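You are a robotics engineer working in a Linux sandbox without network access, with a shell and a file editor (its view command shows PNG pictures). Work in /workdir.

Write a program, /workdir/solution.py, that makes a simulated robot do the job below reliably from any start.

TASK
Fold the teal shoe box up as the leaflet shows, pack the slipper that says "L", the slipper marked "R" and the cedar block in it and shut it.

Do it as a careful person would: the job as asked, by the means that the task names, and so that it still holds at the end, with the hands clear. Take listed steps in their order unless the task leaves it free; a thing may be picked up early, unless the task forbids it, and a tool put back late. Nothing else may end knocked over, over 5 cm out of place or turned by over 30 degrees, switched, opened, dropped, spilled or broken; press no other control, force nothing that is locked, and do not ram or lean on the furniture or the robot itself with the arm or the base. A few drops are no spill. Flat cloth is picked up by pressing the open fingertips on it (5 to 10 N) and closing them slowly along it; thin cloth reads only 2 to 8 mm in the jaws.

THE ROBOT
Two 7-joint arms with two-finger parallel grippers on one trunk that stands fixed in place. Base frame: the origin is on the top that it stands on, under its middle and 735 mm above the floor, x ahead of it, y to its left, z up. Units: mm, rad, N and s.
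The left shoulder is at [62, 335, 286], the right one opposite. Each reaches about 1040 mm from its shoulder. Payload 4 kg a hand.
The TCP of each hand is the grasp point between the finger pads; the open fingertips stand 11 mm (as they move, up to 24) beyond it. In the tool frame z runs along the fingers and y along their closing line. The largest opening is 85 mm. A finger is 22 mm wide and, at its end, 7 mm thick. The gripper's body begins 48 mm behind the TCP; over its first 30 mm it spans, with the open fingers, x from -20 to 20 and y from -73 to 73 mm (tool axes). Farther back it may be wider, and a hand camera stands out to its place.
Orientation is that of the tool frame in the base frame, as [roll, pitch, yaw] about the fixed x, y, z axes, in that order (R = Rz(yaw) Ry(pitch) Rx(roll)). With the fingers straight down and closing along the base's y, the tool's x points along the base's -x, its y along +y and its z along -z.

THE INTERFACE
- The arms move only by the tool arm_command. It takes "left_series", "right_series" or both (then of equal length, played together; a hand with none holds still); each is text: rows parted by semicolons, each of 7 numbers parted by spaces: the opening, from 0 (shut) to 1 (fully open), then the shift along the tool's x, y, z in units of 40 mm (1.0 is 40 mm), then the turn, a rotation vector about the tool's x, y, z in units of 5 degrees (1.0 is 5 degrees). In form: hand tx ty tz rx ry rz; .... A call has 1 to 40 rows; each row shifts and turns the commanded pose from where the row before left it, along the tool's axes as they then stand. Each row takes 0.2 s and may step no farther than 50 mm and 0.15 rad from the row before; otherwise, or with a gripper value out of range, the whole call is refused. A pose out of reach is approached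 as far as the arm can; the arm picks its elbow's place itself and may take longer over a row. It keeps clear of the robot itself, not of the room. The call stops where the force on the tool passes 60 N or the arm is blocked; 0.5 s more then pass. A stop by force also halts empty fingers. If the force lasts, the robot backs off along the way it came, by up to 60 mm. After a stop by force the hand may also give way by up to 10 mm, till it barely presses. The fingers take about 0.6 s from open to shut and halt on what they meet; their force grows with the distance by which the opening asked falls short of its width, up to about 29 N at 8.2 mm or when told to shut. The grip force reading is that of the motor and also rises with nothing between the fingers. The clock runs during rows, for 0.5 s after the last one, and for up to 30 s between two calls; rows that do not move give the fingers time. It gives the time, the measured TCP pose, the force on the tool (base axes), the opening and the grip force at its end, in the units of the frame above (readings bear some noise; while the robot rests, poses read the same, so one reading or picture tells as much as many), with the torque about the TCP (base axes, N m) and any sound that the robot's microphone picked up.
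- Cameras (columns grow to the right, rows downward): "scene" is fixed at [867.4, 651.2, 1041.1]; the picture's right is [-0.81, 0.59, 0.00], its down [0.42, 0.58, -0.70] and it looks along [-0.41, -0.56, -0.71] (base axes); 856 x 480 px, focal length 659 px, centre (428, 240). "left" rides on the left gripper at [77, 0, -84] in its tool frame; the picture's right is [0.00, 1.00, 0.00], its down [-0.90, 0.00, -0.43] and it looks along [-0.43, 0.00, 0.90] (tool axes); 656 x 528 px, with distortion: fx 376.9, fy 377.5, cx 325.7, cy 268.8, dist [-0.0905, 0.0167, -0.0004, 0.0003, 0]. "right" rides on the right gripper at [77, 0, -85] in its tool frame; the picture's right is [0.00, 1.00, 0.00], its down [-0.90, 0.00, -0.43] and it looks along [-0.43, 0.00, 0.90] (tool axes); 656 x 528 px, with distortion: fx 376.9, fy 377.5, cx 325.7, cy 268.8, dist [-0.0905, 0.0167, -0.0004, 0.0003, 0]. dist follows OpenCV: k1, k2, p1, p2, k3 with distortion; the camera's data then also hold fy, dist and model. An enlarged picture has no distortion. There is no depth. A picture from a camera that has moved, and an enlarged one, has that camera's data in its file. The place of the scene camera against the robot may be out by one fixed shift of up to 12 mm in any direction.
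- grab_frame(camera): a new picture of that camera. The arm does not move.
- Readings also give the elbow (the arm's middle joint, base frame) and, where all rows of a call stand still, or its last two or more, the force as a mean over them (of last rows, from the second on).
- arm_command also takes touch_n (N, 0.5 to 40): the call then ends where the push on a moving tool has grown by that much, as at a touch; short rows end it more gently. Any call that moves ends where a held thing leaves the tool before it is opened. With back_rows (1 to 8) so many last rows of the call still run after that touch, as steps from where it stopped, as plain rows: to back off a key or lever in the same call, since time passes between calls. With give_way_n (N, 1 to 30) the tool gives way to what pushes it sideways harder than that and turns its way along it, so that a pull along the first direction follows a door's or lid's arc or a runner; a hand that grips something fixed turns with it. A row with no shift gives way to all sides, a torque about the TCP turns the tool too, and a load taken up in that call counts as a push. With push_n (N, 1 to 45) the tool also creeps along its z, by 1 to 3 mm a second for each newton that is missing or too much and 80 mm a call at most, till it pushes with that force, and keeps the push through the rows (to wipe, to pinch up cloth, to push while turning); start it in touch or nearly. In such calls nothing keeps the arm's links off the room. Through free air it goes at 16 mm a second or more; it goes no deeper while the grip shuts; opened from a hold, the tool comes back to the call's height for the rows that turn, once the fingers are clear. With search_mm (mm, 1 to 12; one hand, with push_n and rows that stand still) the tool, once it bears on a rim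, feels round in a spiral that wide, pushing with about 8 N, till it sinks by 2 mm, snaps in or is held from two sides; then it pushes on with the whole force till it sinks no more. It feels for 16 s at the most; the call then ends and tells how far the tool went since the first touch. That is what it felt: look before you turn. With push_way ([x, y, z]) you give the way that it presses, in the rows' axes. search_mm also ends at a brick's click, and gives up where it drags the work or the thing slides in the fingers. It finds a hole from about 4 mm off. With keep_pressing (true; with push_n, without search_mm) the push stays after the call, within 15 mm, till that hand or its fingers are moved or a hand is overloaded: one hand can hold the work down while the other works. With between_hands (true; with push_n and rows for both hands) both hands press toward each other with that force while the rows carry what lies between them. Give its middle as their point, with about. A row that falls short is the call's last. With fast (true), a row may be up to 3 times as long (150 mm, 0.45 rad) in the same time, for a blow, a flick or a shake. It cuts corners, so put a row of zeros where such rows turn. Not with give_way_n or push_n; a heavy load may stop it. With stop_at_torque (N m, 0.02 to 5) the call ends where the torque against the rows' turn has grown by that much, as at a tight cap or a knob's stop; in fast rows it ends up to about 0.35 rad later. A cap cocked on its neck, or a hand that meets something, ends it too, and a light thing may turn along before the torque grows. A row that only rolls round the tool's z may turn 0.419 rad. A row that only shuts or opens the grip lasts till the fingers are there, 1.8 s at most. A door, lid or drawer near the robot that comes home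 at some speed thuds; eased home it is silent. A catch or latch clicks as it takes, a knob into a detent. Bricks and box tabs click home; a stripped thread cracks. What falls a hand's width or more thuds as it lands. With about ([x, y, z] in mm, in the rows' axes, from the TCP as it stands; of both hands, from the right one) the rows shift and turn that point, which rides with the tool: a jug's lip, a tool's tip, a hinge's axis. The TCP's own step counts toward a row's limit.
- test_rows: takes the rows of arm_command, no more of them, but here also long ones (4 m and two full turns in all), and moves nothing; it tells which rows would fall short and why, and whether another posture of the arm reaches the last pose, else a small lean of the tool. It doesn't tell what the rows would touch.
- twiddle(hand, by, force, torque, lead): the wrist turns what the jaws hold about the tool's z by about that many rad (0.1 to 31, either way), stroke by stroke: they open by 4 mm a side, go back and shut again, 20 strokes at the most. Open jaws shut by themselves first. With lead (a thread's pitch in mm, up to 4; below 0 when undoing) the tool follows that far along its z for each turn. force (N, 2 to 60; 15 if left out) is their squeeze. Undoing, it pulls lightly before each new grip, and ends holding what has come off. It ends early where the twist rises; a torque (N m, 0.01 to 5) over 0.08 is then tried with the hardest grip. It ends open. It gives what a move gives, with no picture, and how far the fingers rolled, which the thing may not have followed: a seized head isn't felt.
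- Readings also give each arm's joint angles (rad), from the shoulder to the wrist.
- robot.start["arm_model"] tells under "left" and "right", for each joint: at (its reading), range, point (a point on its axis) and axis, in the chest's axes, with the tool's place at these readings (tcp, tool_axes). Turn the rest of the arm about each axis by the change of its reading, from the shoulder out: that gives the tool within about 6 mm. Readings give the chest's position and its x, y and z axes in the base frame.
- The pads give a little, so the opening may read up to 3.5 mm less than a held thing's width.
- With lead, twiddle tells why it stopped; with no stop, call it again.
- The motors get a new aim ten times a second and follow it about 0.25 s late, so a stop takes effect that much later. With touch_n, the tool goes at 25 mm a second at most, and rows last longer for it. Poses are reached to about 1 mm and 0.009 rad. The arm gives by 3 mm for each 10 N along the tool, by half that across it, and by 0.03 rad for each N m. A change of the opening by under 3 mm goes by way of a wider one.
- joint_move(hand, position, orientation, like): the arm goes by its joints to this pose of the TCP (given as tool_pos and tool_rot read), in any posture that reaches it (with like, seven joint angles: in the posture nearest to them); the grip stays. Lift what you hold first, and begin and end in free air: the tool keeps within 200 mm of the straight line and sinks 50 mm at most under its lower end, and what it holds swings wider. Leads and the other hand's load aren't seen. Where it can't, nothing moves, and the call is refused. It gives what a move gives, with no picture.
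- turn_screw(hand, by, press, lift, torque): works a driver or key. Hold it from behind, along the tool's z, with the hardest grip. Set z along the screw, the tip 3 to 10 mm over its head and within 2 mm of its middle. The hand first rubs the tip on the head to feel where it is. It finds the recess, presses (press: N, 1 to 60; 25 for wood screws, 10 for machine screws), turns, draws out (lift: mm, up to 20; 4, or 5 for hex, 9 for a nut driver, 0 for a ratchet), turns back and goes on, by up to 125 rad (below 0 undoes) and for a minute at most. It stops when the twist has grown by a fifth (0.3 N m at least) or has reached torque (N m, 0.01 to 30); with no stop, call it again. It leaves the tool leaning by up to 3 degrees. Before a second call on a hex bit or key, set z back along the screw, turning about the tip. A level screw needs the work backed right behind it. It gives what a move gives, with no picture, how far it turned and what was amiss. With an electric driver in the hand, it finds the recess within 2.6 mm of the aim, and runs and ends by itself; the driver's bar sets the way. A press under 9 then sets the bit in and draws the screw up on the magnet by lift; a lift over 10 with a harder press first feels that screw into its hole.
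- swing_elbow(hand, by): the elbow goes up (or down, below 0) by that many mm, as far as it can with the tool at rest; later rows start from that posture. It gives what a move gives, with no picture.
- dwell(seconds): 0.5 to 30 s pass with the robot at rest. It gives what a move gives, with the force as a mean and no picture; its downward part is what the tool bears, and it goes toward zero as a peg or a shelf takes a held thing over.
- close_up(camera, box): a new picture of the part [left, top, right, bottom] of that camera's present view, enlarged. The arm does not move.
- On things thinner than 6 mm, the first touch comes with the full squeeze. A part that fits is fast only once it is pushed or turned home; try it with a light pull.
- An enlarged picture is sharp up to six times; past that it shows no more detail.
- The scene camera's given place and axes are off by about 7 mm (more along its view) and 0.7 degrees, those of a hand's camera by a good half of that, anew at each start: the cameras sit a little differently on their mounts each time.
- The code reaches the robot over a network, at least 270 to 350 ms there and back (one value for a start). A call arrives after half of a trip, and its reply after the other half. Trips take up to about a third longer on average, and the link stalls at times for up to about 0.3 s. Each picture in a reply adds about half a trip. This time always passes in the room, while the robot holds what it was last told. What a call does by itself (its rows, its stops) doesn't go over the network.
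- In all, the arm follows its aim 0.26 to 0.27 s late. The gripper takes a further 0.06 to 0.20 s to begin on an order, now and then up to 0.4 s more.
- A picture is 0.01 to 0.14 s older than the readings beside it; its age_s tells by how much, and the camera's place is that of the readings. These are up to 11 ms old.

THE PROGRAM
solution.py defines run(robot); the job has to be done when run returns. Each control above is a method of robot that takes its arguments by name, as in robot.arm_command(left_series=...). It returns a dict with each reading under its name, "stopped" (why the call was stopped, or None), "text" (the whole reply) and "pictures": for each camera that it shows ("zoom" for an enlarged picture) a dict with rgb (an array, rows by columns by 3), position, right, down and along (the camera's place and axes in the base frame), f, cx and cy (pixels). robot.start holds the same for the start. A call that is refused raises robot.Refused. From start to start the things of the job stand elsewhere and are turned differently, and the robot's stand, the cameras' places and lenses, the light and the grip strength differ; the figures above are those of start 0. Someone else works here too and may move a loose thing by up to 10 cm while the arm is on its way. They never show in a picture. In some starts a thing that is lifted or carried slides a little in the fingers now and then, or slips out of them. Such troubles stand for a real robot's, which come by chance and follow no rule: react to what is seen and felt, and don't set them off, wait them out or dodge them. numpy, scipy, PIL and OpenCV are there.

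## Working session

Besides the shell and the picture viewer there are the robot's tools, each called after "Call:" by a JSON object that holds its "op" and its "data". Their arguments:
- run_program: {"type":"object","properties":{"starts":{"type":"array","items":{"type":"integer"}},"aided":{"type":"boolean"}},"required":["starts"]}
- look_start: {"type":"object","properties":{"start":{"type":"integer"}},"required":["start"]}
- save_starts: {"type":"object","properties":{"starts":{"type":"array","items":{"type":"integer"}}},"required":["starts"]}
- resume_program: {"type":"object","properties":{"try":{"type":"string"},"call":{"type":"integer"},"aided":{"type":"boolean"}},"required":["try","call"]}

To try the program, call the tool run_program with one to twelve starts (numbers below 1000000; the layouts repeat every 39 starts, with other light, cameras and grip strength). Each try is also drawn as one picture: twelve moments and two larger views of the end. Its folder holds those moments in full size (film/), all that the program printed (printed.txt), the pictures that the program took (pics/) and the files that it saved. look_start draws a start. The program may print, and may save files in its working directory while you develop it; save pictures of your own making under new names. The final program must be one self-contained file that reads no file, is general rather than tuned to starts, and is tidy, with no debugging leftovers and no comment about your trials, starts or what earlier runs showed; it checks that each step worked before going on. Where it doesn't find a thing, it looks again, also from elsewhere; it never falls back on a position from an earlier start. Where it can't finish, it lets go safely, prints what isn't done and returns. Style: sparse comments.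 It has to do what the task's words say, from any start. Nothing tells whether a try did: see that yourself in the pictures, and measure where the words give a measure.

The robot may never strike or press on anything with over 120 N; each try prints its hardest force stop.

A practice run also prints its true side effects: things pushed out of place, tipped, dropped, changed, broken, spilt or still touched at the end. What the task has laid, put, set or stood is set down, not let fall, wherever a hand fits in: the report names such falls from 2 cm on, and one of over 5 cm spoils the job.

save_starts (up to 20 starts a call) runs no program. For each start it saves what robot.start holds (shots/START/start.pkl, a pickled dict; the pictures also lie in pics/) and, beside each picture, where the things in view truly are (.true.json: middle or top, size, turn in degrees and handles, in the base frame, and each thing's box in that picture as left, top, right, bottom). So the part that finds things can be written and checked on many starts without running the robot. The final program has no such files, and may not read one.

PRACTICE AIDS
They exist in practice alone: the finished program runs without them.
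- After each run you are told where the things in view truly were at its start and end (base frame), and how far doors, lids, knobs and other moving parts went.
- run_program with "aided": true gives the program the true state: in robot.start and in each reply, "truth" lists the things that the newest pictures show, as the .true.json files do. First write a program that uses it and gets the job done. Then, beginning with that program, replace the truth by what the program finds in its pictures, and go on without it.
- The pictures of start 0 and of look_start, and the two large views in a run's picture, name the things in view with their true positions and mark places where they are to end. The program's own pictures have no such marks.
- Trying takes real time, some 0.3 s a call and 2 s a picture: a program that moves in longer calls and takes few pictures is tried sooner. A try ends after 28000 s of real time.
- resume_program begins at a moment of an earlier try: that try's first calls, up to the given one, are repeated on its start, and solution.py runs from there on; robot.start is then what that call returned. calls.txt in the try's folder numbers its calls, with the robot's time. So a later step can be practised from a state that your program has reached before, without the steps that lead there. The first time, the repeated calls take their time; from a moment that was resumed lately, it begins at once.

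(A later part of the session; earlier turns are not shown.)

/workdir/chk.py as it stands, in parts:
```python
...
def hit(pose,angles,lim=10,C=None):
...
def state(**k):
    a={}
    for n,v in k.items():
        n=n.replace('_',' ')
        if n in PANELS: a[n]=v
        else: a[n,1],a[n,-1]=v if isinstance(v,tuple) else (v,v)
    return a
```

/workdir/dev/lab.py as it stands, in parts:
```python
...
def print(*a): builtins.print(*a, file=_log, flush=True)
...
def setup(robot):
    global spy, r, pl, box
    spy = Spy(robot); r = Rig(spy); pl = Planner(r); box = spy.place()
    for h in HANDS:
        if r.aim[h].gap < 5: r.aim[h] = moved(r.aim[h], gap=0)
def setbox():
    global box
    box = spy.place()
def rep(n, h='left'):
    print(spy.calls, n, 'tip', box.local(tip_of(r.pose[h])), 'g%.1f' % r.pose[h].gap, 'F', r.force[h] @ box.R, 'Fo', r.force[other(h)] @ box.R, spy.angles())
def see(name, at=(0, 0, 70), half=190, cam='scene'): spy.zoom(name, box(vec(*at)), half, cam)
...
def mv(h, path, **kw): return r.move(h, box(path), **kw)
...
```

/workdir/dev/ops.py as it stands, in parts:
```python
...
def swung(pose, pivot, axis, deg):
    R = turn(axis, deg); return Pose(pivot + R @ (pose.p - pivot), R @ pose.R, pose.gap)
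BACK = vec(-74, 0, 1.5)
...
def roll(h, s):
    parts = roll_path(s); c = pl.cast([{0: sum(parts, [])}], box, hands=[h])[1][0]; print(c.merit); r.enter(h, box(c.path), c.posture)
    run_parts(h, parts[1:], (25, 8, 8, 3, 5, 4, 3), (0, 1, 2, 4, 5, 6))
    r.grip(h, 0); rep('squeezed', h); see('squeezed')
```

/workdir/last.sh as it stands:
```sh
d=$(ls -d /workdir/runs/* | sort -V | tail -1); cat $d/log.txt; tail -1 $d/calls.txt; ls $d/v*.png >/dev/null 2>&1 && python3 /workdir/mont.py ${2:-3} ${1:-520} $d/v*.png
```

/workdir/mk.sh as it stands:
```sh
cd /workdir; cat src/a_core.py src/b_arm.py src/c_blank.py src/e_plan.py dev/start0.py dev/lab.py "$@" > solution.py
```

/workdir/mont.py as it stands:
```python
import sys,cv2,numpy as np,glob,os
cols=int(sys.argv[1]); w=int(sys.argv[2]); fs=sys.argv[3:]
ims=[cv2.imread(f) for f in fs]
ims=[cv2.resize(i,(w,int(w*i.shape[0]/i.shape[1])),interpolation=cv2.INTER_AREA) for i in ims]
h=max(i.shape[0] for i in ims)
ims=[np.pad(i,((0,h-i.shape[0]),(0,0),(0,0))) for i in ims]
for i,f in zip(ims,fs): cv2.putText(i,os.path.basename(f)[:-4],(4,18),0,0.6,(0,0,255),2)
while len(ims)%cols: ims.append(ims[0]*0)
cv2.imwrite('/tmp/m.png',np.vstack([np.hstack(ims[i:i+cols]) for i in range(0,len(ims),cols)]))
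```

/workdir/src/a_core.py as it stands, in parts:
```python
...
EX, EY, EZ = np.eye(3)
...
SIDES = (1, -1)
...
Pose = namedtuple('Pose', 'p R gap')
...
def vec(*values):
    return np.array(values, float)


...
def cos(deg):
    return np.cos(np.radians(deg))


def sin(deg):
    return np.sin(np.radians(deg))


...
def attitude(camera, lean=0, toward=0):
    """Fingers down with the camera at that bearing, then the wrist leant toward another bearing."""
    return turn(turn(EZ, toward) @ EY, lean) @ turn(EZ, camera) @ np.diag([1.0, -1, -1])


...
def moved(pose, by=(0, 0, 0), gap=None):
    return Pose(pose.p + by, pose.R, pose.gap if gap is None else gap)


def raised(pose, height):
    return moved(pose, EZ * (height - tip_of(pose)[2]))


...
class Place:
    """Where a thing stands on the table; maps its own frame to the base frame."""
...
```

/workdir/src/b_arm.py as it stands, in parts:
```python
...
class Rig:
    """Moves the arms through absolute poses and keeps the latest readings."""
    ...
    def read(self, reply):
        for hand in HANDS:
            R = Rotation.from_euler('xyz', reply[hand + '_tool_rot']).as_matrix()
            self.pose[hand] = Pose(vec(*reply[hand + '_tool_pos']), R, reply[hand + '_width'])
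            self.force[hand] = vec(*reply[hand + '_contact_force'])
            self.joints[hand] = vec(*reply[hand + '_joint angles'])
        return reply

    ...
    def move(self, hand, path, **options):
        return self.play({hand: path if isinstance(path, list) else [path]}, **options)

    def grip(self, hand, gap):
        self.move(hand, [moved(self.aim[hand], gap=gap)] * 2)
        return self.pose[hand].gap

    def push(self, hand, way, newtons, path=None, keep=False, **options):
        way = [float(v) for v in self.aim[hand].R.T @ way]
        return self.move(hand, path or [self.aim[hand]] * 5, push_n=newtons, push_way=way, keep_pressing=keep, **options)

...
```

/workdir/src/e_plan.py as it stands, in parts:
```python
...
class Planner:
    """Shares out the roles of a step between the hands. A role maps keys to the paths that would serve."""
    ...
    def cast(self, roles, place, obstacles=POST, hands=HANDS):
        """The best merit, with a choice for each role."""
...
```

```bash
cd /workdir && cat dev/ops.py dev/e8.py chk.py
```

```text
def holds(points, z=150, leans=(0, 15)):
    role = {}
    for lean in leans:
        for p in points:
            for cam in range(0, 360, 45 if lean else 90):
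                for sg in (SIDES if lean else [1]):
                    pose = tip_at(vec(*p, 9 + 11 * sin(lean)), attitude(cam, lean * sg, cam))
                    role[p, cam, lean * sg] = [raised(pose, z), pose]
    return role
def hold(c, n=30):
    mv(c.hand, c.path[1:], step=30); r.push(c.hand, -EZ, n, keep=True)
def face(point, out, flip=0, lean=0):
    return tip_at(point + turn(EZ, out) @ EX * 11 + EZ * 6.5 * abs(sin(lean)), attitude(out + flip, lean, 0))
def pry(h, out, L, upto=36, force=12):
    n = box.R @ turn(EZ, out) @ EX
    r.push(h, -EZ, 3)
    r.push(h, -n, force); rep('push', h)
    a = r.aim[h]
    arc = [moved(a, n * L * (cos(t) - 1) + EZ * L * sin(t)) for t in np.arange(0, upto + .1, 1.5 * 73 / L)]
    r.push(h, -n, force, arc + [moved(arc[-1], -n * d) for d in range(1, 7)]); rep('pried', h)
def front_wall(top=144):
    def on(a, y, flip): return face(vec(74 + 58 * cos(a) + 1.5 * sin(a), y, 1.5 + 58 * sin(a) - 1.5 * cos(a)), 0, flip)
    best = []
    for s in SIDES:
        role = {f: [face(vec(154, -30 * s, 150), 0, f), face(vec(154, -30 * s, 6), 0, f), on(70, -30 * s, f), on(90, 45 * s, f)] + [on(a, 45 * s, f) for a in (105, 120, 132, top, 120, 95, 70)] + [face(vec(100, 45 * s, 150), 0, f)] for f in (0, 180)}
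        roles = [role, holds([(-45, -55 * s)])]
        best.append((pl.cast(roles, box)[0], s, roles))
    w, o = cast(*max(best)[2]); hold(o); h = w.hand
    mv(h, w.path[1], step=30); pry(h, 0, 73)
    mv(h, w.path[2:8], step=10); rep('over', h)
    mv(h, w.path[8:], step=20); up(o.hand, 150); rep('front', h); setbox()
def pinches(ys=(45, -45), z=150, low=30):
    role = {}
    for y in ys:
        for cam in (90, -90):
            R = attitude(cam); pose = Pose(vec(92, y, low + 24), R, 70)
            role[y, cam] = [raised(pose, z), pose, Pose(vec(76, y, low + 24), R, 60), Pose(vec(74, y, low + 24), R, 0)]
    return role
def shift(x, y, a):
    goal = Place(x, y, a)
    way = [Place(*(box.c + (goal.c - box.c) * t)[:2], box.angle + (a - box.angle) * t) for t in np.linspace(0.2, 1, 5)]
    role = {k: p + [box.local(w(p[-1])) for w in way] for k, p in pinches().items()}
    c, = cast(role); h = c.hand
    mv(h, c.path[1:4], step=30); r.grip(h, 0); rep('pinch', h); mv(h, c.path[4:], step=20, swing=0.1); rep('shift', h)
    r.grip(h, 70); up(h, 150); setbox(); rep('shifted', h)
def back_ear(s, top=160):
    role = {}
    for lean in (0, 15, 25):
        for f in (0, 180):
            at = lambda y, z: face(vec(-104, s * y, z), 90 * s, f, lean)
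            on = lambda a: at(105 + 52 * cos(a) + 1.5 * sin(a), 1.5 + 52 * sin(a) - 1.5 * cos(a))
            role[f, lean] = [at(182, 150), at(182, 6)] + [on(a) for a in (65, 90, 115, 135, 148, top, 135, 110, 80)] + [at(125, 150)]
    w, o = cast(role, holds([(-70, -90 * s)], leans=(0, 15, 22))); hold(o); h = w.hand
    mv(h, w.path[1], step=30); pry(h, 90 * s, 70)
    mv(h, w.path[2:8], step=10); rep('over', h)
    r.push(h, -EZ, 8, [r.aim[h]] * 8); rep('flat', h)
    mv(h, w.path[8:], step=20); up(o.hand, 150); rep('ear', h); setbox()
def front_ear(s, top=168):
    role = {}
    for cam in (90 * s, 0, 180):
        def on(a, z=28):
            d = vec(-sin(a), s * cos(a), 0); n = vec(cos(a), s * sin(a), 0)
            return tip_at(vec(74, 105 * s, z) + 45 * d + n * (1.5 + 12 * (abs(cos(a)) + abs(sin(a)))), attitude(cam))
        role[cam] = [on(-45, 150), on(-45)] + [on(a) for a in (0, 30, 60, 90, 120, 145, top, 145, 115, 80)] + [on(80, 150)]
    w, o = cast(role, pinches([-70 * s], low=8)); h = w.hand
    mv(o.hand, o.path[1:4], step=30); r.grip(o.hand, 0); r.push(o.hand, -EZ, 20, keep=True); rep('pinch', o.hand); setbox()
    mv(h, w.path[1], step=30); mv(h, w.path[2:9], step=10); rep('over', h)
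    mv(h, w.path[9:], step=20); r.grip(o.hand, 70); up(o.hand, 150); rep('ear', h); setbox()
def both(cs_, sl, **kw): return r.play({c.hand: box(c.path[sl]) for c in cs_}, **kw)
def back_ears(top=165, bite=2.5):
    roles = []
    for s in SIDES:
        role = {}
        for lean in (0, 12, 22):
            at = lambda y, z: face(vec(-104, s * y, z), 90 * s, 0, lean)
            on = lambda a: at(105 + 46 * cos(a) + 1.5 * sin(a), 1.5 + 46 * sin(a) - 1.5 * cos(a))
            role[lean] = [at(184, 150), at(184, 5), at(184, -0.5), at(175 - bite, -0.5)] + [at(105 + 70 * cos(a) - bite + 1.5 * sin(a), 70 * sin(a) - 0.5) for a in (8, 16, 24, 32, 38)] + [on(a) for a in (68, 90, 115, 135, 150, top, 172, 150, 120, 85)] + [at(125, 150)]
        roles.append(role)
    cs_ = cast(*roles); h = cs_[0].hand
    both(cs_, slice(1, 2), step=30)
    for a, b, st in ((2, 3, 3), (3, 4, 3), (4, 5, 2), (5, 9, 3), (9, 10, 5), (10, 16, 8)):
        both(cs_, slice(a, b), step=st); rep(b, h)
    both(cs_, slice(16, None), step=25); rep('ears', h); setbox()
def side_crease(bite=2):
    roles = []
    for s in SIDES:
        role = {}
        at = lambda y, z: face(vec(0, s * y, z), 90 * s)
        role[0] = [at(270, 150), at(270, 5), at(270, -0.5), at(260 - bite / 2, -0.5)] + [at(184 + 76 * cos(a) - bite + 1.5 * sin(a), 76 * sin(a) - 0.5) for a in (3, 10, 20, 30, 40)] + [at(184 + 50 * cos(a) + 1.5, 50 * sin(a) + 5) for a in (70, 90, 120, 145, 165, 145, 110, 80)] + [at(210, 150)]
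        roles.append(role)
    cs_ = cast(*roles); h = cs_[0].hand
    both(cs_, slice(1, 2), step=30)
    for a, b, st in ((2, 3, 3), (3, 4, 3), (4, 6, 2), (6, 9, 3), (9, 10, 5), (10, 11, 8), (11, 12, 8), (12, 14, 8)):
        both(cs_, slice(a, b), step=st); rep(b, h)
        if b in (10, 14): see('crease', half=260)
    both(cs_, slice(14, None), step=25); rep('sides', h); setbox(); see('crease', half=260)
def double_lift(crease, L, bite=3):
    """(distance, height) of the finger's lower edge"""
    edge = crease + L
    first = [(edge + 9, -0.3), (edge - bite, -0.3)] + [(crease + L * cos(a) - bite + 1.5 * sin(a), L * sin(a) - 0.5) for a in (8, 16, 24, 32, 38)]
    back = [(edge + 4, 30), (edge + 4, 1)]
    second = [(edge - bite - 1, 1)] + [(crease + L * cos(a) - bite + 1.5 * sin(a), L * sin(a) - 11) for a in (18, 26, 34, 42)]
    return first, back, second
def back_ears(top=165):
    roles = []
    for s in SIDES:
        role = {}
        for lean in (0, 12, 22):
            at = lambda y, z: face(vec(-104, s * y, z), 90 * s, 0, lean)
            on = lambda a: at(105 + 46 * cos(a) + 1.5 * sin(a), 1.5 + 46 * sin(a) - 1.5 * cos(a))
            role[lean] = [at(184, 150), at(184, 5)] + [at(*p) for part in double_lift(105, 70) for p in part] + [on(a) for a in (68, 90, 115, 135, 150, top, 172, 150, 120, 85)] + [at(125, 150)]
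        roles.append(role)
    cs_ = cast(*roles); h = cs_[0].hand
    both(cs_, slice(1, 2), step=30)
    for a, b, st in ((2, 4, 3), (4, 9, 3), (9, 11, 15), (11, 16, 5), (16, 17, 6), (17, 23, 8)):
        both(cs_, slice(a, b), step=st); rep(b, h)
    both(cs_, slice(23, None), step=25); rep('ears', h); setbox()
def side_crease():
    roles = []
    for s in SIDES:
        at = lambda y, z: face(vec(0, s * y, z), 90 * s)
        roles.append({0: [at(269, 150), at(269, 5)] + [at(*p) for part in double_lift(184, 76) for p in part] + [at(205, 30), at(192, 12), at(185, 4)] + [at(108 + 76 * cos(a), 76 * sin(a) + 1) for a in (10, 20, 30, 40)] + [at(130, 49), at(112, 49), at(185, 49), at(200, 170)]})
    cs_ = cast(*roles); h = cs_[0].hand
    both(cs_, slice(1, 2), step=30)
    for a, b, st in ((2, 4, 3), (4, 9, 3), (9, 11, 15), (11, 16, 5), (16, 17, 6), (17, 19, 6), (19, 21, 4), (21, 23, 4), (23, 24, 6), (24, 25, 6)):
        both(cs_, slice(a, b), step=st); rep(b, h)
        if b in (19, 25): see('crease', half=260)
    both(cs_, slice(25, None), step=25); rep('sides', h); setbox(); see('crease', half=260)
def lift_arc(crease, L, angles, lap, bite=3):
    return [(crease + L * cos(a) - bite * cos(a) + 1.5 * sin(a), L * sin(a) - lap) for a in angles]
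def side_crease():
    roles = []
    for s in SIDES:
        at = lambda y, z: face(vec(0, s * y, z), 90 * s)
        parts = [[(269, 5)], [(269, -2), (257, -2)], lift_arc(186, 74, (0, 8, 16, 24, 32, 40, 48), 1.5), [(255, 40), (264, 15), (264, 0)], [(256, 0)] + lift_arc(187, 73, range(20, 91, 10), 11),
                 [(190, 20), (190, -1.5)], lift_arc(108, 81.5, (0, 8, 16, 24, 32, 38), 1), [(188, 30), (192, 1)], lift_arc(108, 81.5, range(10, 41, 10), 11), lift_arc(108, 81.5, (50, 60, 70), 11), lift_arc(108, 81.5, (80, 88), 14), [(150, 67), (195, 67), (200, 170)]]
        roles.append({0: [at(269, 150)] + [at(*p) for part in parts for p in part]})
    cs_ = cast(*roles); h = cs_[0].hand; a = 1
    for i, (part, st) in enumerate(zip(parts, (30, 4, 3, 15, 6, 10, 3, 12, 5, 6, 6, 20))):
        both(cs_, slice(a, a + len(part)), step=st); a += len(part); rep(i, h)
        if i in (5, 6, 10, 11): see('crease', half=260)
    setbox()
def side_crease():
    roles = []
    for s in SIDES:
        at = lambda y, z: face(vec(0, s * y, z), 90 * s)
        parts = [[(269, 5)], [(269, -2), (257, -2)], lift_arc(186, 74, (0, 8, 16, 24, 32, 40, 48), 1.5), [(255, 40), (264, 15), (264, 0)], [(256, 0)] + lift_arc(185, 75, range(20, 91, 10), 11),
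                 lift_arc(184, 56, (110, 130, 145, 158), 0), [(160, 50), (205, 50), (205, 5)], [(197, -2)], lift_arc(108, 80, (0, 8, 16, 24, 32, 38), 1, 5), [(188, 30), (192, 1)], lift_arc(108, 80, range(10, 41, 10), 11, 4), lift_arc(108, 80, (50, 60, 70), 11), lift_arc(108, 80, (80, 88), 14), [(150, 67), (195, 67), (200, 170)]]
        roles.append({0: [at(269, 150)] + [at(*p) for part in parts for p in part]})
    cs_ = cast(*roles); h = cs_[0].hand; a = 1
    for i, (part, st) in enumerate(zip(parts, (30, 4, 3, 15, 6, 10, 15, 4, 3, 12, 5, 6, 6, 20))):
        if both(cs_, slice(a, a + len(part)), step=st): see('stop'); return
        a += len(part); rep(i, h)
        if i in (7, 8, 12, 13): see('crease', half=260)
    setbox()
def roll_path(s, cam=0, x=5):
    def at(y, z, tilt, gap):
        R = attitude(cam, tilt, 90 * s); out = np.sign(R[1, 1] * s)
        return tip_at(vec(x, s * y, z), R, gap, (0, out * gap / 2, 0))
    return [[at(200, 170, 30, 85)], [at(190, 30, 30, 85), at(186, 8, 30, 85)],
            [at(170, 8, 30, 85), at(160, 20, 30, 85), at(140, 42, 32, 85)], [at(122, 56, 35, 85), at(110, 60, 35, 85)],
            [at(110, 60, 35, 77), at(110, 60, 35, 70), at(110, 60, 35, 62)],
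            [at(110, 52, 25, 62), at(110, 45, 12, 62)], [at(110, 42, 5, 54), at(110, 40, 0, 46)],
            [at(110, 40, 0, g) for g in (38, 30, 22, 14)]]
def raise_path(s, cam=0):
    def at(a, gap, lean):
        return Pose(vec(-74 - 42 * cos(a) + 56 * sin(a), 105 * s, 1.5 + 42 * sin(a) + 56 * cos(a)), attitude(cam, lean, 0), gap)
    return [raised(at(0, 50, 0), 170), at(0, 50, 0)] + [at(a, 0.3, a / 9) for a in range(0, 91, 10)]
def run_parts(h, parts, steps, shots=()):
    for i, (part, st) in enumerate(zip(parts, steps)):
        if mv(h, part, step=st, swing=0.06): see('stop'); raise Failed
        rep(i, h)
        if i in shots: see('p%d' % i)
def back_and_side(s):
    w, o = cast({0: raise_path(s)}, holds([(15, -60 * s)], z=170)); h = w.hand
    mv(o.hand, [o.path[1]], step=30); r.move(o.hand, moved(r.aim[o.hand], -EZ * 15), step=5)
    mv(h, w.path[1], step=30); r.grip(h, 0.3); rep('pinch', h)
    mv(h, w.path[2:7], step=8); rep('half', h); see('half', half=280); mv(h, w.path[7:], step=8); rep('up', h)
    r.grip(h, 0); r.push(h, -EZ, 18, keep=True); rep('held', h); up(o.hand, 170); see('up', half=280)
    h = o.hand; parts = roll_path(-s); c = pl.cast([{0: sum(parts, [])}], box, hands=[h])[1][0]; print(c.merit); r.enter(h, box(c.path), c.posture)
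    run_parts(h, parts[1:], (25, 8, 8, 3, 5, 4, 3), (0, 1, 2, 3, 4, 5, 6))
    r.grip(h, 0); rep('squeezed', h); see('squeezed')
def swung(pose, pivot, axis, deg):
    R = turn(axis, deg); return Pose(pivot + R @ (pose.p - pivot), R @ pose.R, pose.gap)
BACK = vec(-74, 0, 1.5)
def ear_swing(s, a0, a1, lean, h=45, rr=56):
    g = Pose(vec(-74 - h * cos(a0) + rr * sin(a0), 105 * s, 1.5 + h * sin(a0) + rr * cos(a0)), attitude(180, lean, 0), 40)
    return [raised(g, 190), g] + [swung(moved(g, gap=0), BACK, EY, a) for a in np.linspace(0, a1 - a0, 6)]
def back_up(s):
    a, b = cast({l: ear_swing(s, 0, 48, l) for l in (0,)}, {l: ear_swing(-s, 48, 90, l) for l in (-10, 0)})
    mv(a.hand, a.path[1], step=30); r.grip(a.hand, 0); rep('pinch', a.hand)
    mv(a.hand, a.path[2:], swing=0.06); rep('half', a.hand); see('half', half=280)
    mv(b.hand, b.path[1], step=30); r.grip(b.hand, 0); rep('pinch', b.hand)
    r.grip(a.hand, 40); r.move(a.hand, moved(r.aim[a.hand], -r.aim[a.hand].R[:, 2] * 60)); up(a.hand, 190); rep('free', b.hand)
    mv(b.hand, b.path[2:], swing=0.06); rep('up', b.hand); r.push(b.hand, -EZ, 15, keep=True); rep('held', b.hand); see('up', half=280); setbox()
    return a.hand
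def roll(h, s):
    parts = roll_path(s); c = pl.cast([{0: sum(parts, [])}], box, hands=[h])[1][0]; print(c.merit); r.enter(h, box(c.path), c.posture)
    run_parts(h, parts[1:], (25, 8, 8, 3, 5, 4, 3), (0, 1, 2, 4, 5, 6))
    r.grip(h, 0); rep('squeezed', h); see('squeezed')
def run(robot):
    setup(robot); h = back_up(1); roll(h, 1)
import pickle,sys
for f in ('a_core','b_arm','c_blank','e_plan'): exec(open(f'/workdir/src/{f}.py').read())
def hand_boxes(gap):
    t=tip_length(gap); g=gap/2; B=[]
    for s in (1,-1):
        Y=lambda a,b: sorted((s*a,s*b))
        B+=[('tip',[-11,11],Y(g,g+6.5),[t-6,t]),('pad',[-11,11],Y(g,g+12.5),[t-44,t-6])]
        for k in range(6):
            u=(k+.5)/6; B.append(('link',[-20,20],Y(g*(1-u)+8*u if k<4 else 0,(g+28)*(1-u)+(62+11*gap/85)*u+3),[(t-44)*(1-(k+1)/6)-62*(k+1)/6,(t-44)*(1-k/6)-62*k/6]))
    B+=[('palm',[-20,20],[-62-11*gap/85,62+11*gap/85],[-78,-62]),('palm',[-20,20],[-30,30],[-62,-48]),('body',[-40,40],[-40,40],[-330,-78]),('aux',[-55,0],[-25,25],[-121,-80]),('cam',[0,95],[-24,24],[-125,-78])]
    return B
def cloud(angles,d=3):
    out={}
    for n,(R,sh) in fold(angles).items():
        o=PANELS[n].outline; lo,hi=o.min(0),o.max(0); poly=o[:,:2].astype(np.float32)
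        pts=[(x,y,1.5) for x in np.arange(lo[0],hi[0],d) for y in np.arange(lo[1],hi[1],d) if cv2.pointPolygonTest(poly,(x,y),False)>=0]
        pts+=[a+(b-a)*t for a,b in zip(o,np.roll(o,1,0)) for t in np.linspace(0,1,int(np.linalg.norm(b-a)/d)+2)]
        out[n]=np.array(pts)@R.T+sh
    return out
def hit(pose,angles,lim=10,C=None):
    C=C or cloud(angles); res={}
    for n,P in C.items():
        L=(P-pose.p)@pose.R
        for part,*b in hand_boxes(pose.gap):
            b=np.array(b); q=np.abs(L-b.mean(1))-(b[:,1]-b[:,0])/2
            d=(np.linalg.norm(np.maximum(q,0),axis=1)+np.minimum(q.max(1),0)).min()-1.5
            if d<lim: res[n,part]=min(res.get((n,part),99),d)
    for part,*b in hand_boxes(pose.gap):
        z=min((pose.p+pose.R@np.array(c))[2] for c in itertools.product(*b))
        if z<lim: res['table',part]=min(z,res.get(('table',part),99))
    return ' '.join(f"{n if isinstance(n,str) else n[0]+'%+d'%n[1]}/{p}:{d:.0f}" for (n,p),d in res.items())
def state(**k):
    a={}
    for n,v in k.items():
        n=n.replace('_',' ')
        if n in PANELS: a[n]=v
        else: a[n,1],a[n,-1]=v if isinstance(v,tuple) else (v,v)
    return a
```

```bash
cd /workdir && sed -i 's/for l in (-10, 0)})/for l in (-18,)})/' dev/ops.py && sh mk.sh dev/ops.py dev/e8.py && ls runs | tail -3
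```

```text
020_start14
021_start14
022_start14
```

Call:
{"op": "resume_program", "data": {"try": "022_start14", "call": 84, "aided": true}}

```text
start 14: the program crashed; ended at 237 s after 4 calls; force stops 0; side effects: none; picture: runs/023_start14/film.png
truly, at the start (base frame, mm): teal shoe box middle [280.0, -57.0, 2.0], turned 103.0 degrees; slipper middle [218.0, 381.0, 25.0], turned 21.0 degrees; teal shoe box inside top [276.0, -58.0, 3.0], turned 103.0 degrees; slipper middle [250.0, 293.0, 25.0], turned 18.0 degrees; cedar block middle [361.0, 383.0, 17.0], turned -66.0 degrees; teal shoe box right front ear middle [356.0, 103.0, 2.0], turned to -0.0 degrees (shut 90.0, open 0.0); teal shoe box front wall middle [388.0, -32.0, 2.0], turned to 0.0 degrees (shut 90.0, open 0.0); teal shoe box right outer wall middle [248.0, 84.0, 2.0], turned to 0.0 degrees (shut 90.0, open 0.0); teal shoe box right wall top middle [239.0, 123.0, 2.0], turned to 0.0 degrees (shut 90.0, open 0.0); teal shoe box right inner wall middle [230.0, 162.0, 2.0], turned to 0.0 degrees (shut 90.0, open 0.0); teal shoe box left front ear middle [418.0, -168.0, 2.0], turned to -0.0 degrees (shut 90.0, open 0.0); teal shoe box right back ear middle [143.0, 54.0, 2.0], turned to 0.0 degrees (shut 90.0, open 0.0); teal shoe box back wall middle [172.0, -82.0, 2.0], turned to -0.0 degrees (shut 90.0, open 0.0); teal shoe box left outer wall middle [313.0, -198.0, 2.0], turned to 0.0 degrees (shut 90.0, open 0.0); teal shoe box left wall top middle [322.0, -237.0, 2.0], turned to 0.0 degrees (shut 90.0, open 0.0); teal shoe box left back ear middle [205.0, -217.0, 2.0], turned to 0.0 degrees (shut 90.0, open 0.0)
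truly, at the end (base frame, mm): teal shoe box middle [361.0, -94.0, 2.0], turned 78.0 degrees; slipper middle [218.0, 381.0, 25.0], turned 21.0 degrees; teal shoe box inside top [357.0, -93.0, 3.0], turned 78.0 degrees; slipper middle [250.0, 293.0, 25.0], turned 18.0 degrees; cedar block middle [361.0, 383.0, 17.0], turned -66.0 degrees; teal shoe box right back ear middle [277.0, 33.0, 35.0], turned to 87.1 degrees (shut 90.0, open 0.0); teal shoe box left inner wall middle [324.0, -267.0, 61.0], turned to 5.1 degrees (shut 90.0, open 0.0); teal shoe box left back ear middle [232.0, -175.0, 35.0], turned to 87.3 degrees (shut 90.0, open 0.0); teal shoe box left front ear middle [390.0, -209.0, 45.0], turned to 88.6 degrees (shut 90.0, open 0.0); teal shoe box right inner wall middle [399.0, 82.0, 60.0], turned to 71.4 degrees (shut 90.0, open 0.0); teal shoe box left wall top middle [323.0, -270.0, 22.0], turned to 75.2 degrees (shut 90.0, open 0.0); teal shoe box left outer wall middle [331.0, -235.0, 10.0], turned to 13.4 degrees (shut 90.0, open 0.0); teal shoe box right lid wing middle [171.0, 74.0, 2.0], turned to 1.1 degrees (shut 90.0, open 0.0); teal shoe box back wall middle [253.0, -71.0, 2.0], turned to -0.0 degrees (shut 90.0, open 0.0); teal shoe box right outer wall middle [391.0, 46.0, 11.0], turned to 15.4 degrees (shut 90.0, open 0.0); teal shoe box right wall top middle [399.0, 84.0, 23.0], turned to 10.8 degrees (shut 90.0, open 0.0)
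truly, parts that move: teal shoe box right front ear turns from 90 (shut) to 0 (open) degrees: -0 at the start, -0 to 86.2 on the way, 86.1 at the end; teal shoe box front wall turns from 90 (shut) to 0 (open) degrees: 0 at the start, 0 to 89.8 on the way, 72.8 at the end; teal shoe box right outer wall turns from 90 (shut) to 0 (open) degrees: 0 at the start, 0 to 16.2 on the way, 15.4 at the end; teal shoe box right wall top turns from 90 (shut) to 0 (open) degrees: 0 at the start, 0 to 10.8 on the way, 10.8 at the end; teal shoe box right inner wall turns from 90 (shut) to 0 (open) degrees: 0 at the start, 0 to 71.6 on the way, 71.4 at the end; teal shoe box left front ear turns from 90 (shut) to 0 (open) degrees: -0 at the start, -0 to 88.7 on the way, 88.6 at the end; teal shoe box right back ear turns from 90 (shut) to 0 (open) degrees: 0 at the start, 0 to 87.2 on the way, 87.1 at the end; teal shoe box back wall turns from 90 (shut) to 0 (open) degrees: -0 at the start, -0 to -0 on the way, -0 at the end
Traceback (most recent call last):
  File "solution.py", line 692, in run
    setup(robot); h = back_up(1); roll(h, 1)
                      ~~~~~~~^^^
  File "solution.py", line 680, in back_up
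    a, b = cast({l: ear_swing(s, 0, 48, l) for l in (0,)}, {l: ear_swing(-s, 48, 90, l) for l in (-18,)})
           ~~~~^^^^^^^^^^^^^^^^^^^^^^^^^^^^^^^^^^^^^^^^^^^^^^^^^^^^^^^^^^^^^^^^^^^^^^^^^^^^^^^^^^^^^^^^^^
  File "solution.py", line 487, in cast
    for c in (cs_ if len(cs_) == 1 else sorted(cs_, key=lambda c: -room(c))): r.enter(c.hand, box(c.path), c.posture)
                                                                              ~~~~~~~^^^^^^^^^^^^^^^^^^^^^^^^^^^^^^^^
  File "solution.py", line 316, in enter
    self.jump(hand, path[0], posture)
    ~~~~~~~~~^^^^^^^^^^^^^^^^^^^^^^^^
  File "solution.py", line 298, in jump
    self.read(self.robot.joint_move(
              ~~~~~~~~~~~~~~~~~~~~~^
  File "solution.py", line 443, in call
    r = s.note(getattr(s.r, name)(**kw)); s.calls += 1
               ~~~~~~~~~~~~~~~~~~^^^^^^
Refused: it found no way there; nothing moved
```

```bash
cd /workdir && sh last.sh
```

```text
cast -1.21 [('right', 0, 0.29), ('left', -18, -0.38)] 0.0s
87 236.2 s arm_command
```

View /tmp/m.png

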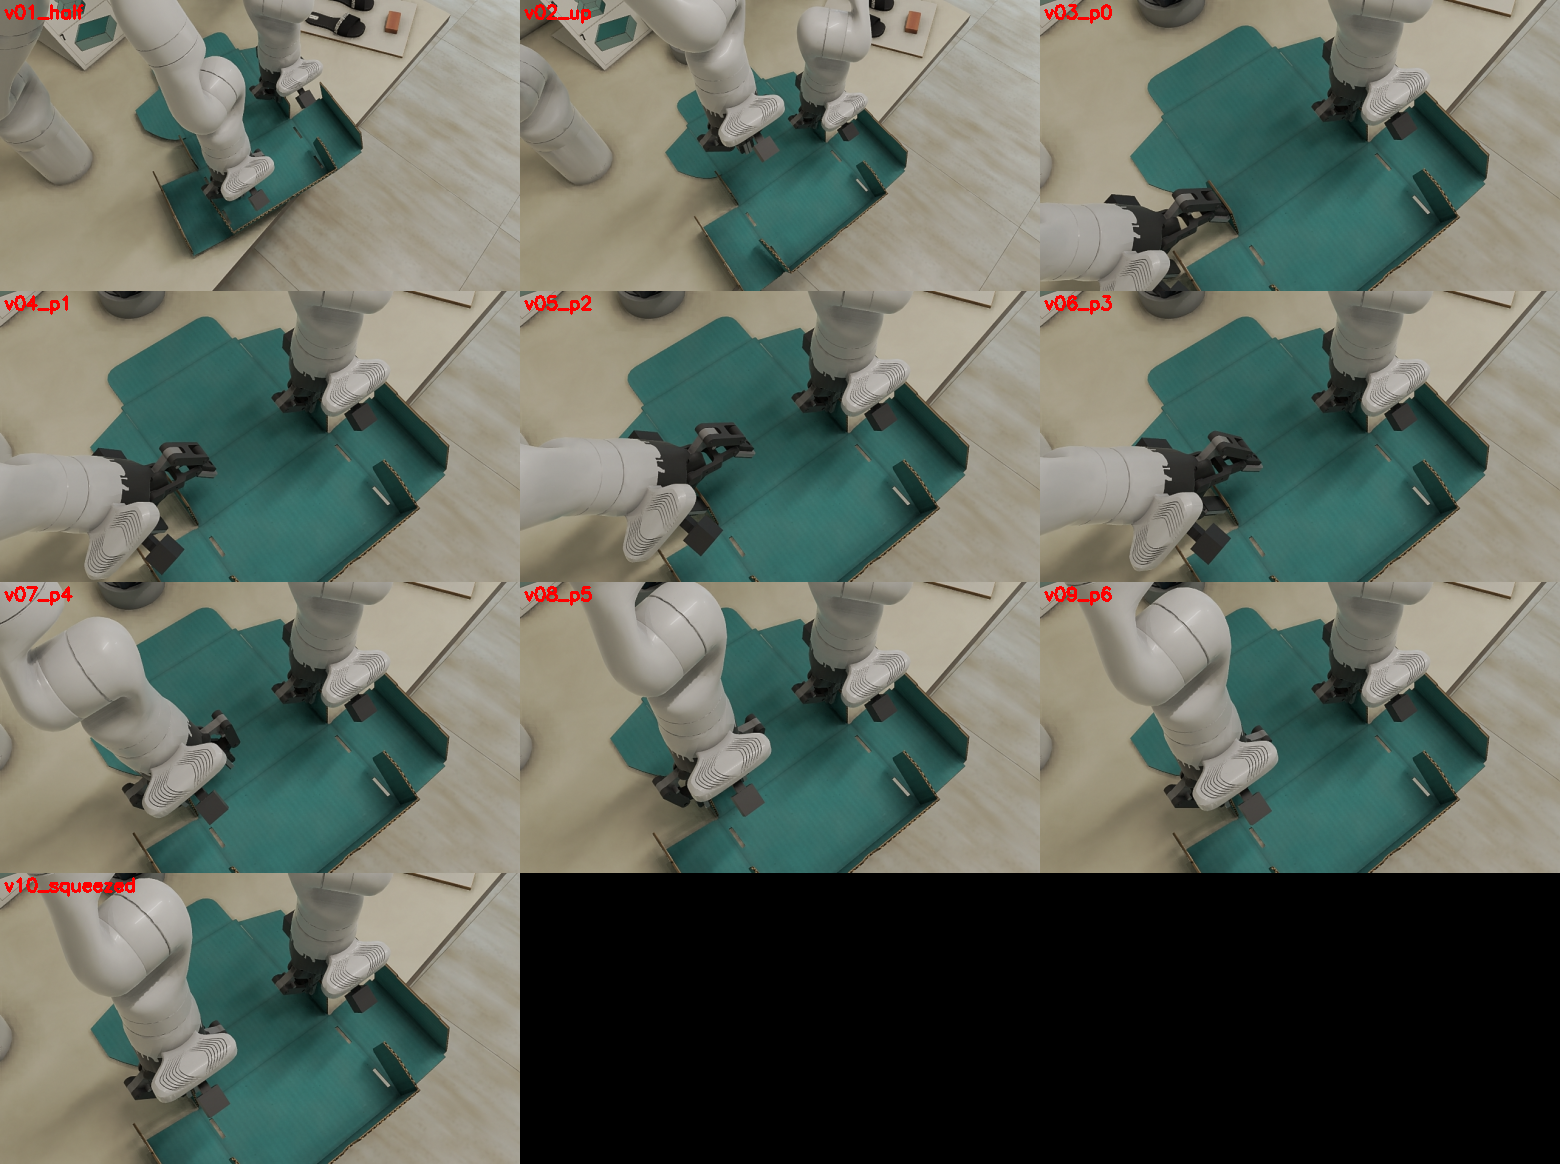

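```bash
cd /workdir && cat > off.py <<'E'
exec(open('/workdir/chk.py').read()); exec(open('/workdir/dev/ops.py').read())
np.set_printoptions(precision=1, suppress=True, linewidth=200)
class R0: start=pickle.load(open('/workdir/shots/0/start.pkl','rb'))
rig=Rig(R0); pl=Planner(rig)
E
cat > /tmp/t.py <<'E'
exec(open('/workdir/off.py').read())
def ear_swing(s, a0, a1, lean, cam, h=48, rr=50):
    g = Pose(vec(-74 - h * cos(a0) + rr * sin(a0), 105 * s, 1.5 + h * sin(a0) + rr * cos(a0)), attitude(cam, lean, 0), 40)
    g = moved(g, -g.R[:,2]*12)
    return [raised(g, 190), g] + [swung(moved(g, gap=0), BACK, EY, a) for a in np.linspace(0, a1 - a0, 6)]
for lean in (-65,-55,-45):
  for cam in (0,180):
    p=ear_swing(1,0,90,lean,cam)
    print(lean,cam,'start',hit(p[1],state(front=72,front_ear=88,back_ear=88,outer=14,inner=80)),'| end',hit(p[-1],state(front=72,back=90,front_ear=88,back_ear=90,outer=14,inner=80)))
for x in (300,360,430):
  for ang in (-45,-12,20,45,90,135,180):
    row=[]
    for y in (-300,-200,-100,0,100,200):
        role={(s,l,c):ear_swing(s,0,90,l,c) for s in SIDES for l,c in ((-55,0),(-55,180),(-45,180))}
        m,c=pl.cast([role],Place(x,y,ang)); row.append('%5.2f %s'%(m,(c[0].hand[0]+'%+d %d'%(c[0].key[0],c[0].key[2])).ljust(8) if c else ' '*8))
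    print(x,'%4d'%ang,*row)
E
python3 /tmp/t.py
```

```text
-65 0 start  | end back ear+1/tip:-2 back ear+1/pad:-2
-65 180 start lid/cam:0 wing+1/cam:0 table/cam:3 | end lid/cam:0 back ear+1/tip:-2 back ear+1/pad:-2 wing+1/cam:0
-55 0 start  | end front/cam:2 front ear+1/link:4 front ear+1/cam:5 back ear+1/tip:-2 back ear+1/pad:-2
-55 180 start  | end front ear+1/link:4 back ear+1/tip:-2 back ear+1/pad:-2
-45 0 start  | end front/cam:-12 front ear+1/link:-1 front ear+1/palm:1 front ear+1/body:8 front ear+1/cam:-9 back ear+1/tip:-2 back ear+1/pad:-2
-45 180 start  | end front ear+1/link:-1 front ear+1/palm:1 front ear+1/body:8 front ear+1/aux:2 back ear+1/tip:-2 back ear+1/pad:-2
300  -45 -0.21 r+1 180  -0.31 r+1 180  -0.28 r+1 180  -0.34 r-1 180  -0.57 r-1 180  -0.75 r-1 180 
300  -12 -0.68 l+1 180  -0.53 r+1 0    -0.55 l-1 180  -0.49 l-1 0    -0.30 l-1 0    -0.68 r-1 0   
300   20 -0.52 l+1 180  -0.62 l+1 180  -0.63 l+1 180  -0.31 l-1 180  -0.39 l-1 180  -0.55 l-1 0   
300   45  0.15 r-1 0    -0.72 l+1 180  -0.54 l+1 180  -0.31 l+1 180  -0.30 l-1 180  -0.33 l-1 180 
300   90  0.27 r-1 0     0.27 r-1 0     0.27 r-1 0     0.27 r-1 0     0.27 r-1 0     0.25 l-1 180 
300  135  0.19 r-1 0     0.27 r-1 0     0.07 r-1 0     0.16 r-1 0     0.27 r-1 0    -0.80 r+1 0   
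300  180 -9.00          -9.00          -0.47 r-1 0    -9.00          -0.44 l+1 0    -9.00         
360  -45  0.28 r+1 180   0.28 r+1 180   0.09 r+1 180  -0.31 r+1 180  -0.65 r-1 0    -0.84 r-1 180 
360  -12 -9.00          -0.43 r+1 180  -0.19 l+1 180  -0.48 r-1 0    -0.60 r-1 0    -0.53 r-1 180 
360   20 -0.64 l+1 180  -0.36 l+1 180  -0.65 l-1 180  -0.26 l-1 180   0.10 l-1 180  -0.17 r-1 180 
360   45  0.27 r-1 0    -0.81 l+1 180  -0.62 l+1 180  -0.33 l-1 180   0.07 l-1 180   0.26 l-1 180 
360   90  0.27 r-1 0     0.27 r-1 0     0.27 r-1 0     0.27 r-1 0     0.13 r-1 0     0.25 l-1 180 
360  135  0.15 r-1 180   0.24 r-1 180   0.27 r-1 0     0.30 r+1 0     0.26 r-1 0    -0.55 r+1 0   
360  180 -9.00          -0.83 r-1 180  -9.00          -0.39 r+1 0    -9.00          -0.80 l+1 180 
430  -45  0.28 r+1 180   0.28 r+1 180   0.28 r+1 180   0.27 r+1 180  -0.38 r-1 180   0.18 l+1 180 
430  -12 -9.00           0.28 r+1 180   0.02 r+1 180  -0.07 r+1 180   0.01 r-1 180  -0.36 r-1 180 
430   20 -0.62 l+1 180  -0.25 l+1 180   0.12 l+1 180  -0.16 r+1 180   0.26 l-1 180   0.26 l-1 180 
430   45  0.27 r-1 0     0.16 r-1 180  -0.35 l+1 180   0.24 l-1 180   0.26 l-1 180   0.26 l-1 180 
430   90  0.29 r+1 0     0.29 r+1 0     0.27 r-1 0     0.27 r-1 0     0.18 r+1 180   0.21 l+1 180 
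430  135 -0.14 r-1 180   0.02 r-1 180   0.30 r+1 0     0.05 r-1 180  -0.05 r+1 0    -0.32 r+1 0   
430  180 -9.00          -9.00          -9.00          -9.00          -9.00          -9.00         
```

```bash
cd /workdir && cat >> dev/ops.py <<'E'
def ear_swing(s, a0, a1, lean, cam=0, h=42, rr=48, z=190):
    g = Pose(vec(-74 - h * cos(a0) + rr * sin(a0), 105 * s, 1.5 + h * sin(a0) + rr * cos(a0)), attitude(cam, lean, 0), 40)
    g = moved(g, -g.R[:, 2] * 10)
    return [raised(g, z), g] + [swung(moved(g, gap=0), BACK, EY, a) for a in np.linspace(0, a1 - a0, 6)]
def back_up(s):
    a, b = cast({0: ear_swing(s, 0, 35, -15) + ear_swing(s, 65, 90, -5)}, {0: ear_swing(-s, 35, 65, -10)})
    prev = None
    for h, path in ((a.hand, a.path[:8]), (b.hand, b.path), (a.hand, a.path[8:])):
        mv(h, path[:2], step=30); r.grip(h, 0); rep('pinch', h)
        if prev: r.grip(prev, 40); r.move(prev, moved(r.aim[prev], -r.aim[prev].R[:, 2] * 60 + box.R[:, 0] * 30))
        mv(h, path[2:], swing=0.06); rep('swung', h); see('swung', half=280); prev = h
    r.push(h, -EZ, 15, keep=True); rep('held', h); setbox()
    return b.hand
E
cat > /tmp/t.py <<'E'
exec(open('/workdir/off.py').read())
for a0,a1,l in ((0,35,-15),(35,65,-10),(65,90,-5),(0,50,-25),(50,90,-15)):
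    p=ear_swing(1,a0,a1,l); st=lambda a: state(front=72,back=a,front_ear=88,back_ear=90,outer=14,inner=80)
    print(a0,a1,'above',hit(p[0],st(a0)),'| start',hit(p[1],st(a0)),'| end',hit(p[-1],st(a1)))
for x in (300,360,430):
  for ang in (-25,-12,0,20,45):
    row=[]
    for y in (-300,-200,-100,0,100,200):
        m3=max(pl.cast([{0: ear_swing(s, 0, 35, -15) + ear_swing(s, 65, 90, -5)}, {0: ear_swing(-s, 35, 65, -10)}],Place(x,y,ang))[0] for s in SIDES)
        m2=max(pl.cast([{0: ear_swing(s, 0, 50, -25)}, {0: ear_swing(-s, 50, 90, -15)}],Place(x,y,ang))[0] for s in SIDES)
        row.append('%5.2f/%5.2f '%(m3,m2))
    print(x,'%4d'%ang,*row)
E
python3 /tmp/t.py
```

```text
0 35 above  | start  | end back ear+1/tip:-2 back ear+1/pad:-2 back ear+1/link:4
35 65 above  | start  | end back ear+1/tip:-2 back ear+1/pad:-2 back ear+1/link:5
65 90 above  | start  | end back ear+1/tip:-2 back ear+1/pad:-2 back ear+1/link:6
0 50 above  | start  | end back ear+1/tip:-2 back ear+1/pad:-2 back ear+1/link:3
50 90 above  | start  | end back ear+1/tip:-2 back ear+1/pad:-2 back ear+1/link:7
300  -25 -9.00/-9.00  -1.24/-1.14  -1.21/-1.19  -0.06/-1.23  -1.32/-1.27  -9.00/-9.00 
300  -12 -9.00/-9.00  -1.17/-1.14  -1.24/-1.25   0.09/-1.04  -1.23/-1.14  -9.00/-9.00 
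300    0 -9.00/-9.00  -1.47/-1.25  -1.27/-1.11  -1.18/-1.03  -1.27/-1.11  -1.47/-1.25 
300   20 -9.00/-9.00  -9.00/-9.00  -1.26/-1.20   0.03/-1.13  -1.16/-1.05  -1.29/-1.15 
300   45 -1.17/-1.04  -9.00/-9.00  -9.00/-9.00   0.05/-0.44  -1.12/-1.18  -0.90/-0.78 
360  -25 -9.00/-9.00  -1.11/-9.00   0.07/-1.13   0.31/ 0.03   0.08/-1.04  -9.00/-9.00 
360  -12 -9.00/-9.00  -9.00/-9.00  -1.17/-1.10   0.31/ 0.25  -1.25/-1.08  -9.00/-9.00 
360    0 -9.00/-9.00  -9.00/-9.00  -1.14/-1.17   0.10/-1.08  -1.14/-1.18  -9.00/-9.00 
360   20 -0.21/-9.00  -9.00/-9.00  -1.17/-1.08   0.31/ 0.12  -1.22/-1.21  -1.42/-9.00 
360   45 -1.06/-1.14  -0.44/-0.84   0.26/-0.21   0.31/ 0.02   0.31/ 0.30  -0.91/-0.46 
430  -25 -9.00/-9.00  -9.00/-9.00   0.31/ 0.31   0.31/ 0.31   0.31/ 0.15   0.07/ 0.06 
430  -12 -9.00/-9.00  -9.00/-9.00   0.27/ 0.21   0.31/ 0.31   0.31/ 0.25   0.24/ 0.05 
430    0 -0.05/ 0.06   0.08/-9.00   0.27/ 0.18   0.31/ 0.12   0.27/ 0.19   0.08/-9.00 
430   20 -0.21/-0.77   0.31/ 0.02   0.31/ 0.19   0.31/ 0.31   0.31/ 0.27  -9.00/-9.00 
430   45 -1.10/-1.16  -1.15/-1.01  -0.46/-0.48   0.26/ 0.06   0.31/ 0.31   0.13/ 0.16 
```

```bash
cd /workdir && cat >> dev/ops.py <<'E'
def back_roles(s):
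    return [{(k, l): ear_swing(s, 0, 35, k) + ear_swing(s, 68, 90, l) for l in (-5, 3, 10) for k in (-10, 0, 10, 20)}, {l: ear_swing(-s, 35, 68, l) for l in (-10, 0, 10)}]
def back_up(s):
    a, b = cast(*back_roles(s))
    prev = None
    for h, path in ((a.hand, a.path[:8]), (b.hand, b.path), (a.hand, a.path[8:])):
        mv(h, path[:2], step=30); r.grip(h, 0); rep('pinch', h)
        if prev: r.grip(prev, 40); r.move(prev, moved(r.aim[prev], -r.aim[prev].R[:, 2] * 60 + box.R[:, 0] * 30))
        mv(h, path[2:], swing=0.06); rep('swung', h); see('swung', half=280); prev = h
    r.push(h, -EZ, 15, keep=True); rep('held', h); setbox()
    return b.hand
E
cat > /tmp/t.py <<'E'
exec(open('/workdir/off.py').read())
for x in (330,360,430):
  for ang in (-25,-12,0,20,45):
    row=[]
    for y in (-300,-200,-94,0,100,200):
        m3=[pl.cast(back_roles(s),Place(x,y,ang))[0] for s in SIDES]
        row.append('%5.2f/%5.2f '%tuple(m3))
    print(x,'%4d'%ang,*row)
E
python3 /tmp/t.py
```

```text
330  -25 -9.00/-9.00  -0.94/-1.04   0.17/ 0.17   0.31/ 0.30   0.29/ 0.28   0.29/ 0.29 
330  -12  0.05/ 0.10  -1.17/ 0.04   0.23/ 0.25   0.31/ 0.30   0.29/ 0.28   0.27/ 0.27 
330    0  0.19/ 0.24   0.13/ 0.18   0.28/ 0.29   0.30/ 0.30   0.29/ 0.28   0.18/ 0.13 
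330   20  0.18/ 0.29   0.28/ 0.29   0.28/ 0.29   0.30/ 0.31   0.18/ 0.17  -1.20/-1.07 
330   45 -0.03/-0.23   0.28/ 0.25   0.30/ 0.31   0.31/ 0.31   0.18/ 0.19  -0.84/-0.41 
360  -25  0.09/ 0.13   0.08/ 0.10   0.28/ 0.28   0.31/ 0.31   0.31/ 0.30   0.31/ 0.30 
360  -12  0.23/ 0.23   0.19/ 0.23   0.28/ 0.29   0.31/ 0.31   0.31/ 0.29   0.29/ 0.28 
360    0  0.28/ 0.29   0.28/ 0.29   0.28/ 0.29   0.31/ 0.31   0.29/ 0.28   0.29/ 0.28 
360   20  0.30/ 0.29   0.29/ 0.29   0.30/ 0.31   0.31/ 0.31   0.29/ 0.28   0.15/ 0.12 
360   45 -0.64/-0.91   0.28/ 0.28   0.31/ 0.28   0.31/ 0.31   0.31/ 0.31  -0.91/-0.43 
430  -25 -9.00/-9.00   0.28/ 0.29   0.31/ 0.31   0.31/ 0.31   0.31/ 0.31   0.28/ 0.29 
430  -12  0.20/ 0.12   0.30/ 0.31   0.30/ 0.31   0.31/ 0.31   0.31/ 0.31   0.31/ 0.30 
430    0  0.25/ 0.30   0.30/ 0.31   0.30/ 0.31   0.32/ 0.32   0.31/ 0.30   0.31/ 0.30 
430   20  0.22/ 0.30   0.31/ 0.31   0.31/ 0.31   0.31/ 0.31   0.31/ 0.31   0.31/ 0.28 
430   45 -0.43/-0.69  -0.07/-0.39   0.28/ 0.20   0.31/ 0.29   0.31/ 0.31   0.15/ 0.24 
```

```bash
cd /workdir && cat > dev/e8.py <<'E'
def run(robot):
    setup(robot); h = back_up(1); roll(h, -1)
E
sed -i 's#^d=#rm -f /tmp/m.png; d=#' last.sh; sh mk.sh dev/ops.py dev/e8.py
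```

```text
(no output)
```

Call:
{"op": "resume_program", "data": {"try": "022_start14", "call": 84, "aided": true}}

```text
start 14: the program ran to its end; ended at 286 s after 38 calls; force stops 0; side effects: sandal box right back ear is still touched; sandal box left side is still touched; sandal box left roll is still touched; sandal box left inner is still touched; picture: runs/024_start14/film.png
truly, at the start (base frame, mm): teal shoe box middle [280.0, -57.0, 2.0], turned 103.0 degrees; slipper middle [218.0, 381.0, 25.0], turned 21.0 degrees; teal shoe box inside top [276.0, -58.0, 3.0], turned 103.0 degrees; slipper middle [250.0, 293.0, 25.0], turned 18.0 degrees; cedar block middle [361.0, 383.0, 17.0], turned -66.0 degrees; teal shoe box right front ear middle [356.0, 103.0, 2.0], turned to -0.0 degrees (shut 90.0, open 0.0); teal shoe box front wall middle [388.0, -32.0, 2.0], turned to 0.0 degrees (shut 90.0, open 0.0); teal shoe box right outer wall middle [248.0, 84.0, 2.0], turned to 0.0 degrees (shut 90.0, open 0.0); teal shoe box right wall top middle [239.0, 123.0, 2.0], turned to 0.0 degrees (shut 90.0, open 0.0); teal shoe box right inner wall middle [230.0, 162.0, 2.0], turned to 0.0 degrees (shut 90.0, open 0.0); teal shoe box left front ear middle [418.0, -168.0, 2.0], turned to -0.0 degrees (shut 90.0, open 0.0); teal shoe box right back ear middle [143.0, 54.0, 2.0], turned to 0.0 degrees (shut 90.0, open 0.0); teal shoe box back wall middle [172.0, -82.0, 2.0], turned to -0.0 degrees (shut 90.0, open 0.0); teal shoe box left outer wall middle [313.0, -198.0, 2.0], turned to 0.0 degrees (shut 90.0, open 0.0); teal shoe box left wall top middle [322.0, -237.0, 2.0], turned to 0.0 degrees (shut 90.0, open 0.0); teal shoe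 box left back ear middle [205.0, -217.0, 2.0], turned to 0.0 degrees (shut 90.0, open 0.0)
truly, at the end (base frame, mm): teal shoe box middle [370.0, -94.0, 2.0], turned 80.0 degrees; slipper middle [218.0, 381.0, 25.0], turned 21.0 degrees; teal shoe box inside top [366.0, -94.0, 3.0], turned 80.0 degrees; slipper middle [250.0, 293.0, 25.0], turned 18.0 degrees; cedar block middle [361.0, 383.0, 17.0], turned -66.0 degrees; teal shoe box left inner wall middle [355.0, -177.0, 80.0], turned to 92.9 degrees (shut 90.0, open 0.0); teal shoe box right back ear middle [348.0, 15.0, 38.0], turned to 91.8 degrees (shut 90.0, open 0.0); teal shoe box left wall top middle [349.0, -213.0, 77.0], turned to 7.5 degrees (shut 90.0, open 0.0); teal shoe box left outer wall middle [350.0, -207.0, 38.0], turned to 80.7 degrees (shut 90.0, open 0.0); teal shoe box left back ear middle [311.0, -191.0, 38.0], turned to 89.0 degrees (shut 90.0, open 0.0); teal shoe box left front ear middle [401.0, -208.0, 44.0], turned to 87.0 degrees (shut 90.0, open 0.0); teal shoe box right outer wall middle [395.0, 47.0, 11.0], turned to 14.7 degrees (shut 90.0, open 0.0); teal shoe box right front ear middle [438.0, 2.0, 44.0], turned to 86.1 degrees (shut 90.0, open 0.0); teal shoe box right inner wall middle [401.0, 84.0, 59.0], turned to 71.1 degrees (shut 90.0, open 0.0); teal shoe box right wall top middle [402.0, 85.0, 22.0], turned to 10.7 degrees (shut 90.0, open 0.0); teal shoe box back wall middle [296.0, -81.0, 38.0], turned to 88.7 degrees (shut 90.0, open 0.0)
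truly, parts that move: teal shoe box right front ear turns from 90 (shut) to 0 (open) degrees: -0 at the start, -0 to 86.1 on the way, 86.1 at the end; teal shoe box front wall turns from 90 (shut) to 0 (open) degrees: 0 at the start, 0 to 72.8 on the way, 71.4 at the end; teal shoe box right outer wall turns from 90 (shut) to 0 (open) degrees: 0 at the start, 0 to 15.4 on the way, 14.7 at the end; teal shoe box right wall top turns from 90 (shut) to 0 (open) degrees: 0 at the start, 0 to 10.8 on the way, 10.7 at the end; teal shoe box right inner wall turns from 90 (shut) to 0 (open) degrees: 0 at the start, 0 to 71.4 on the way, 71.1 at the end; teal shoe box left front ear turns from 90 (shut) to 0 (open) degrees: -0 at the start, -0 to 106.2 on the way, 87 at the end; teal shoe box right back ear turns from 90 (shut) to 0 (open) degrees: 0 at the start, 0 to 94 on the way, 91.8 at the end; teal shoe box back wall turns from 90 (shut) to 0 (open) degrees: -0 at the start, -0 to 88.7 on the way, 88.7 at the end
```

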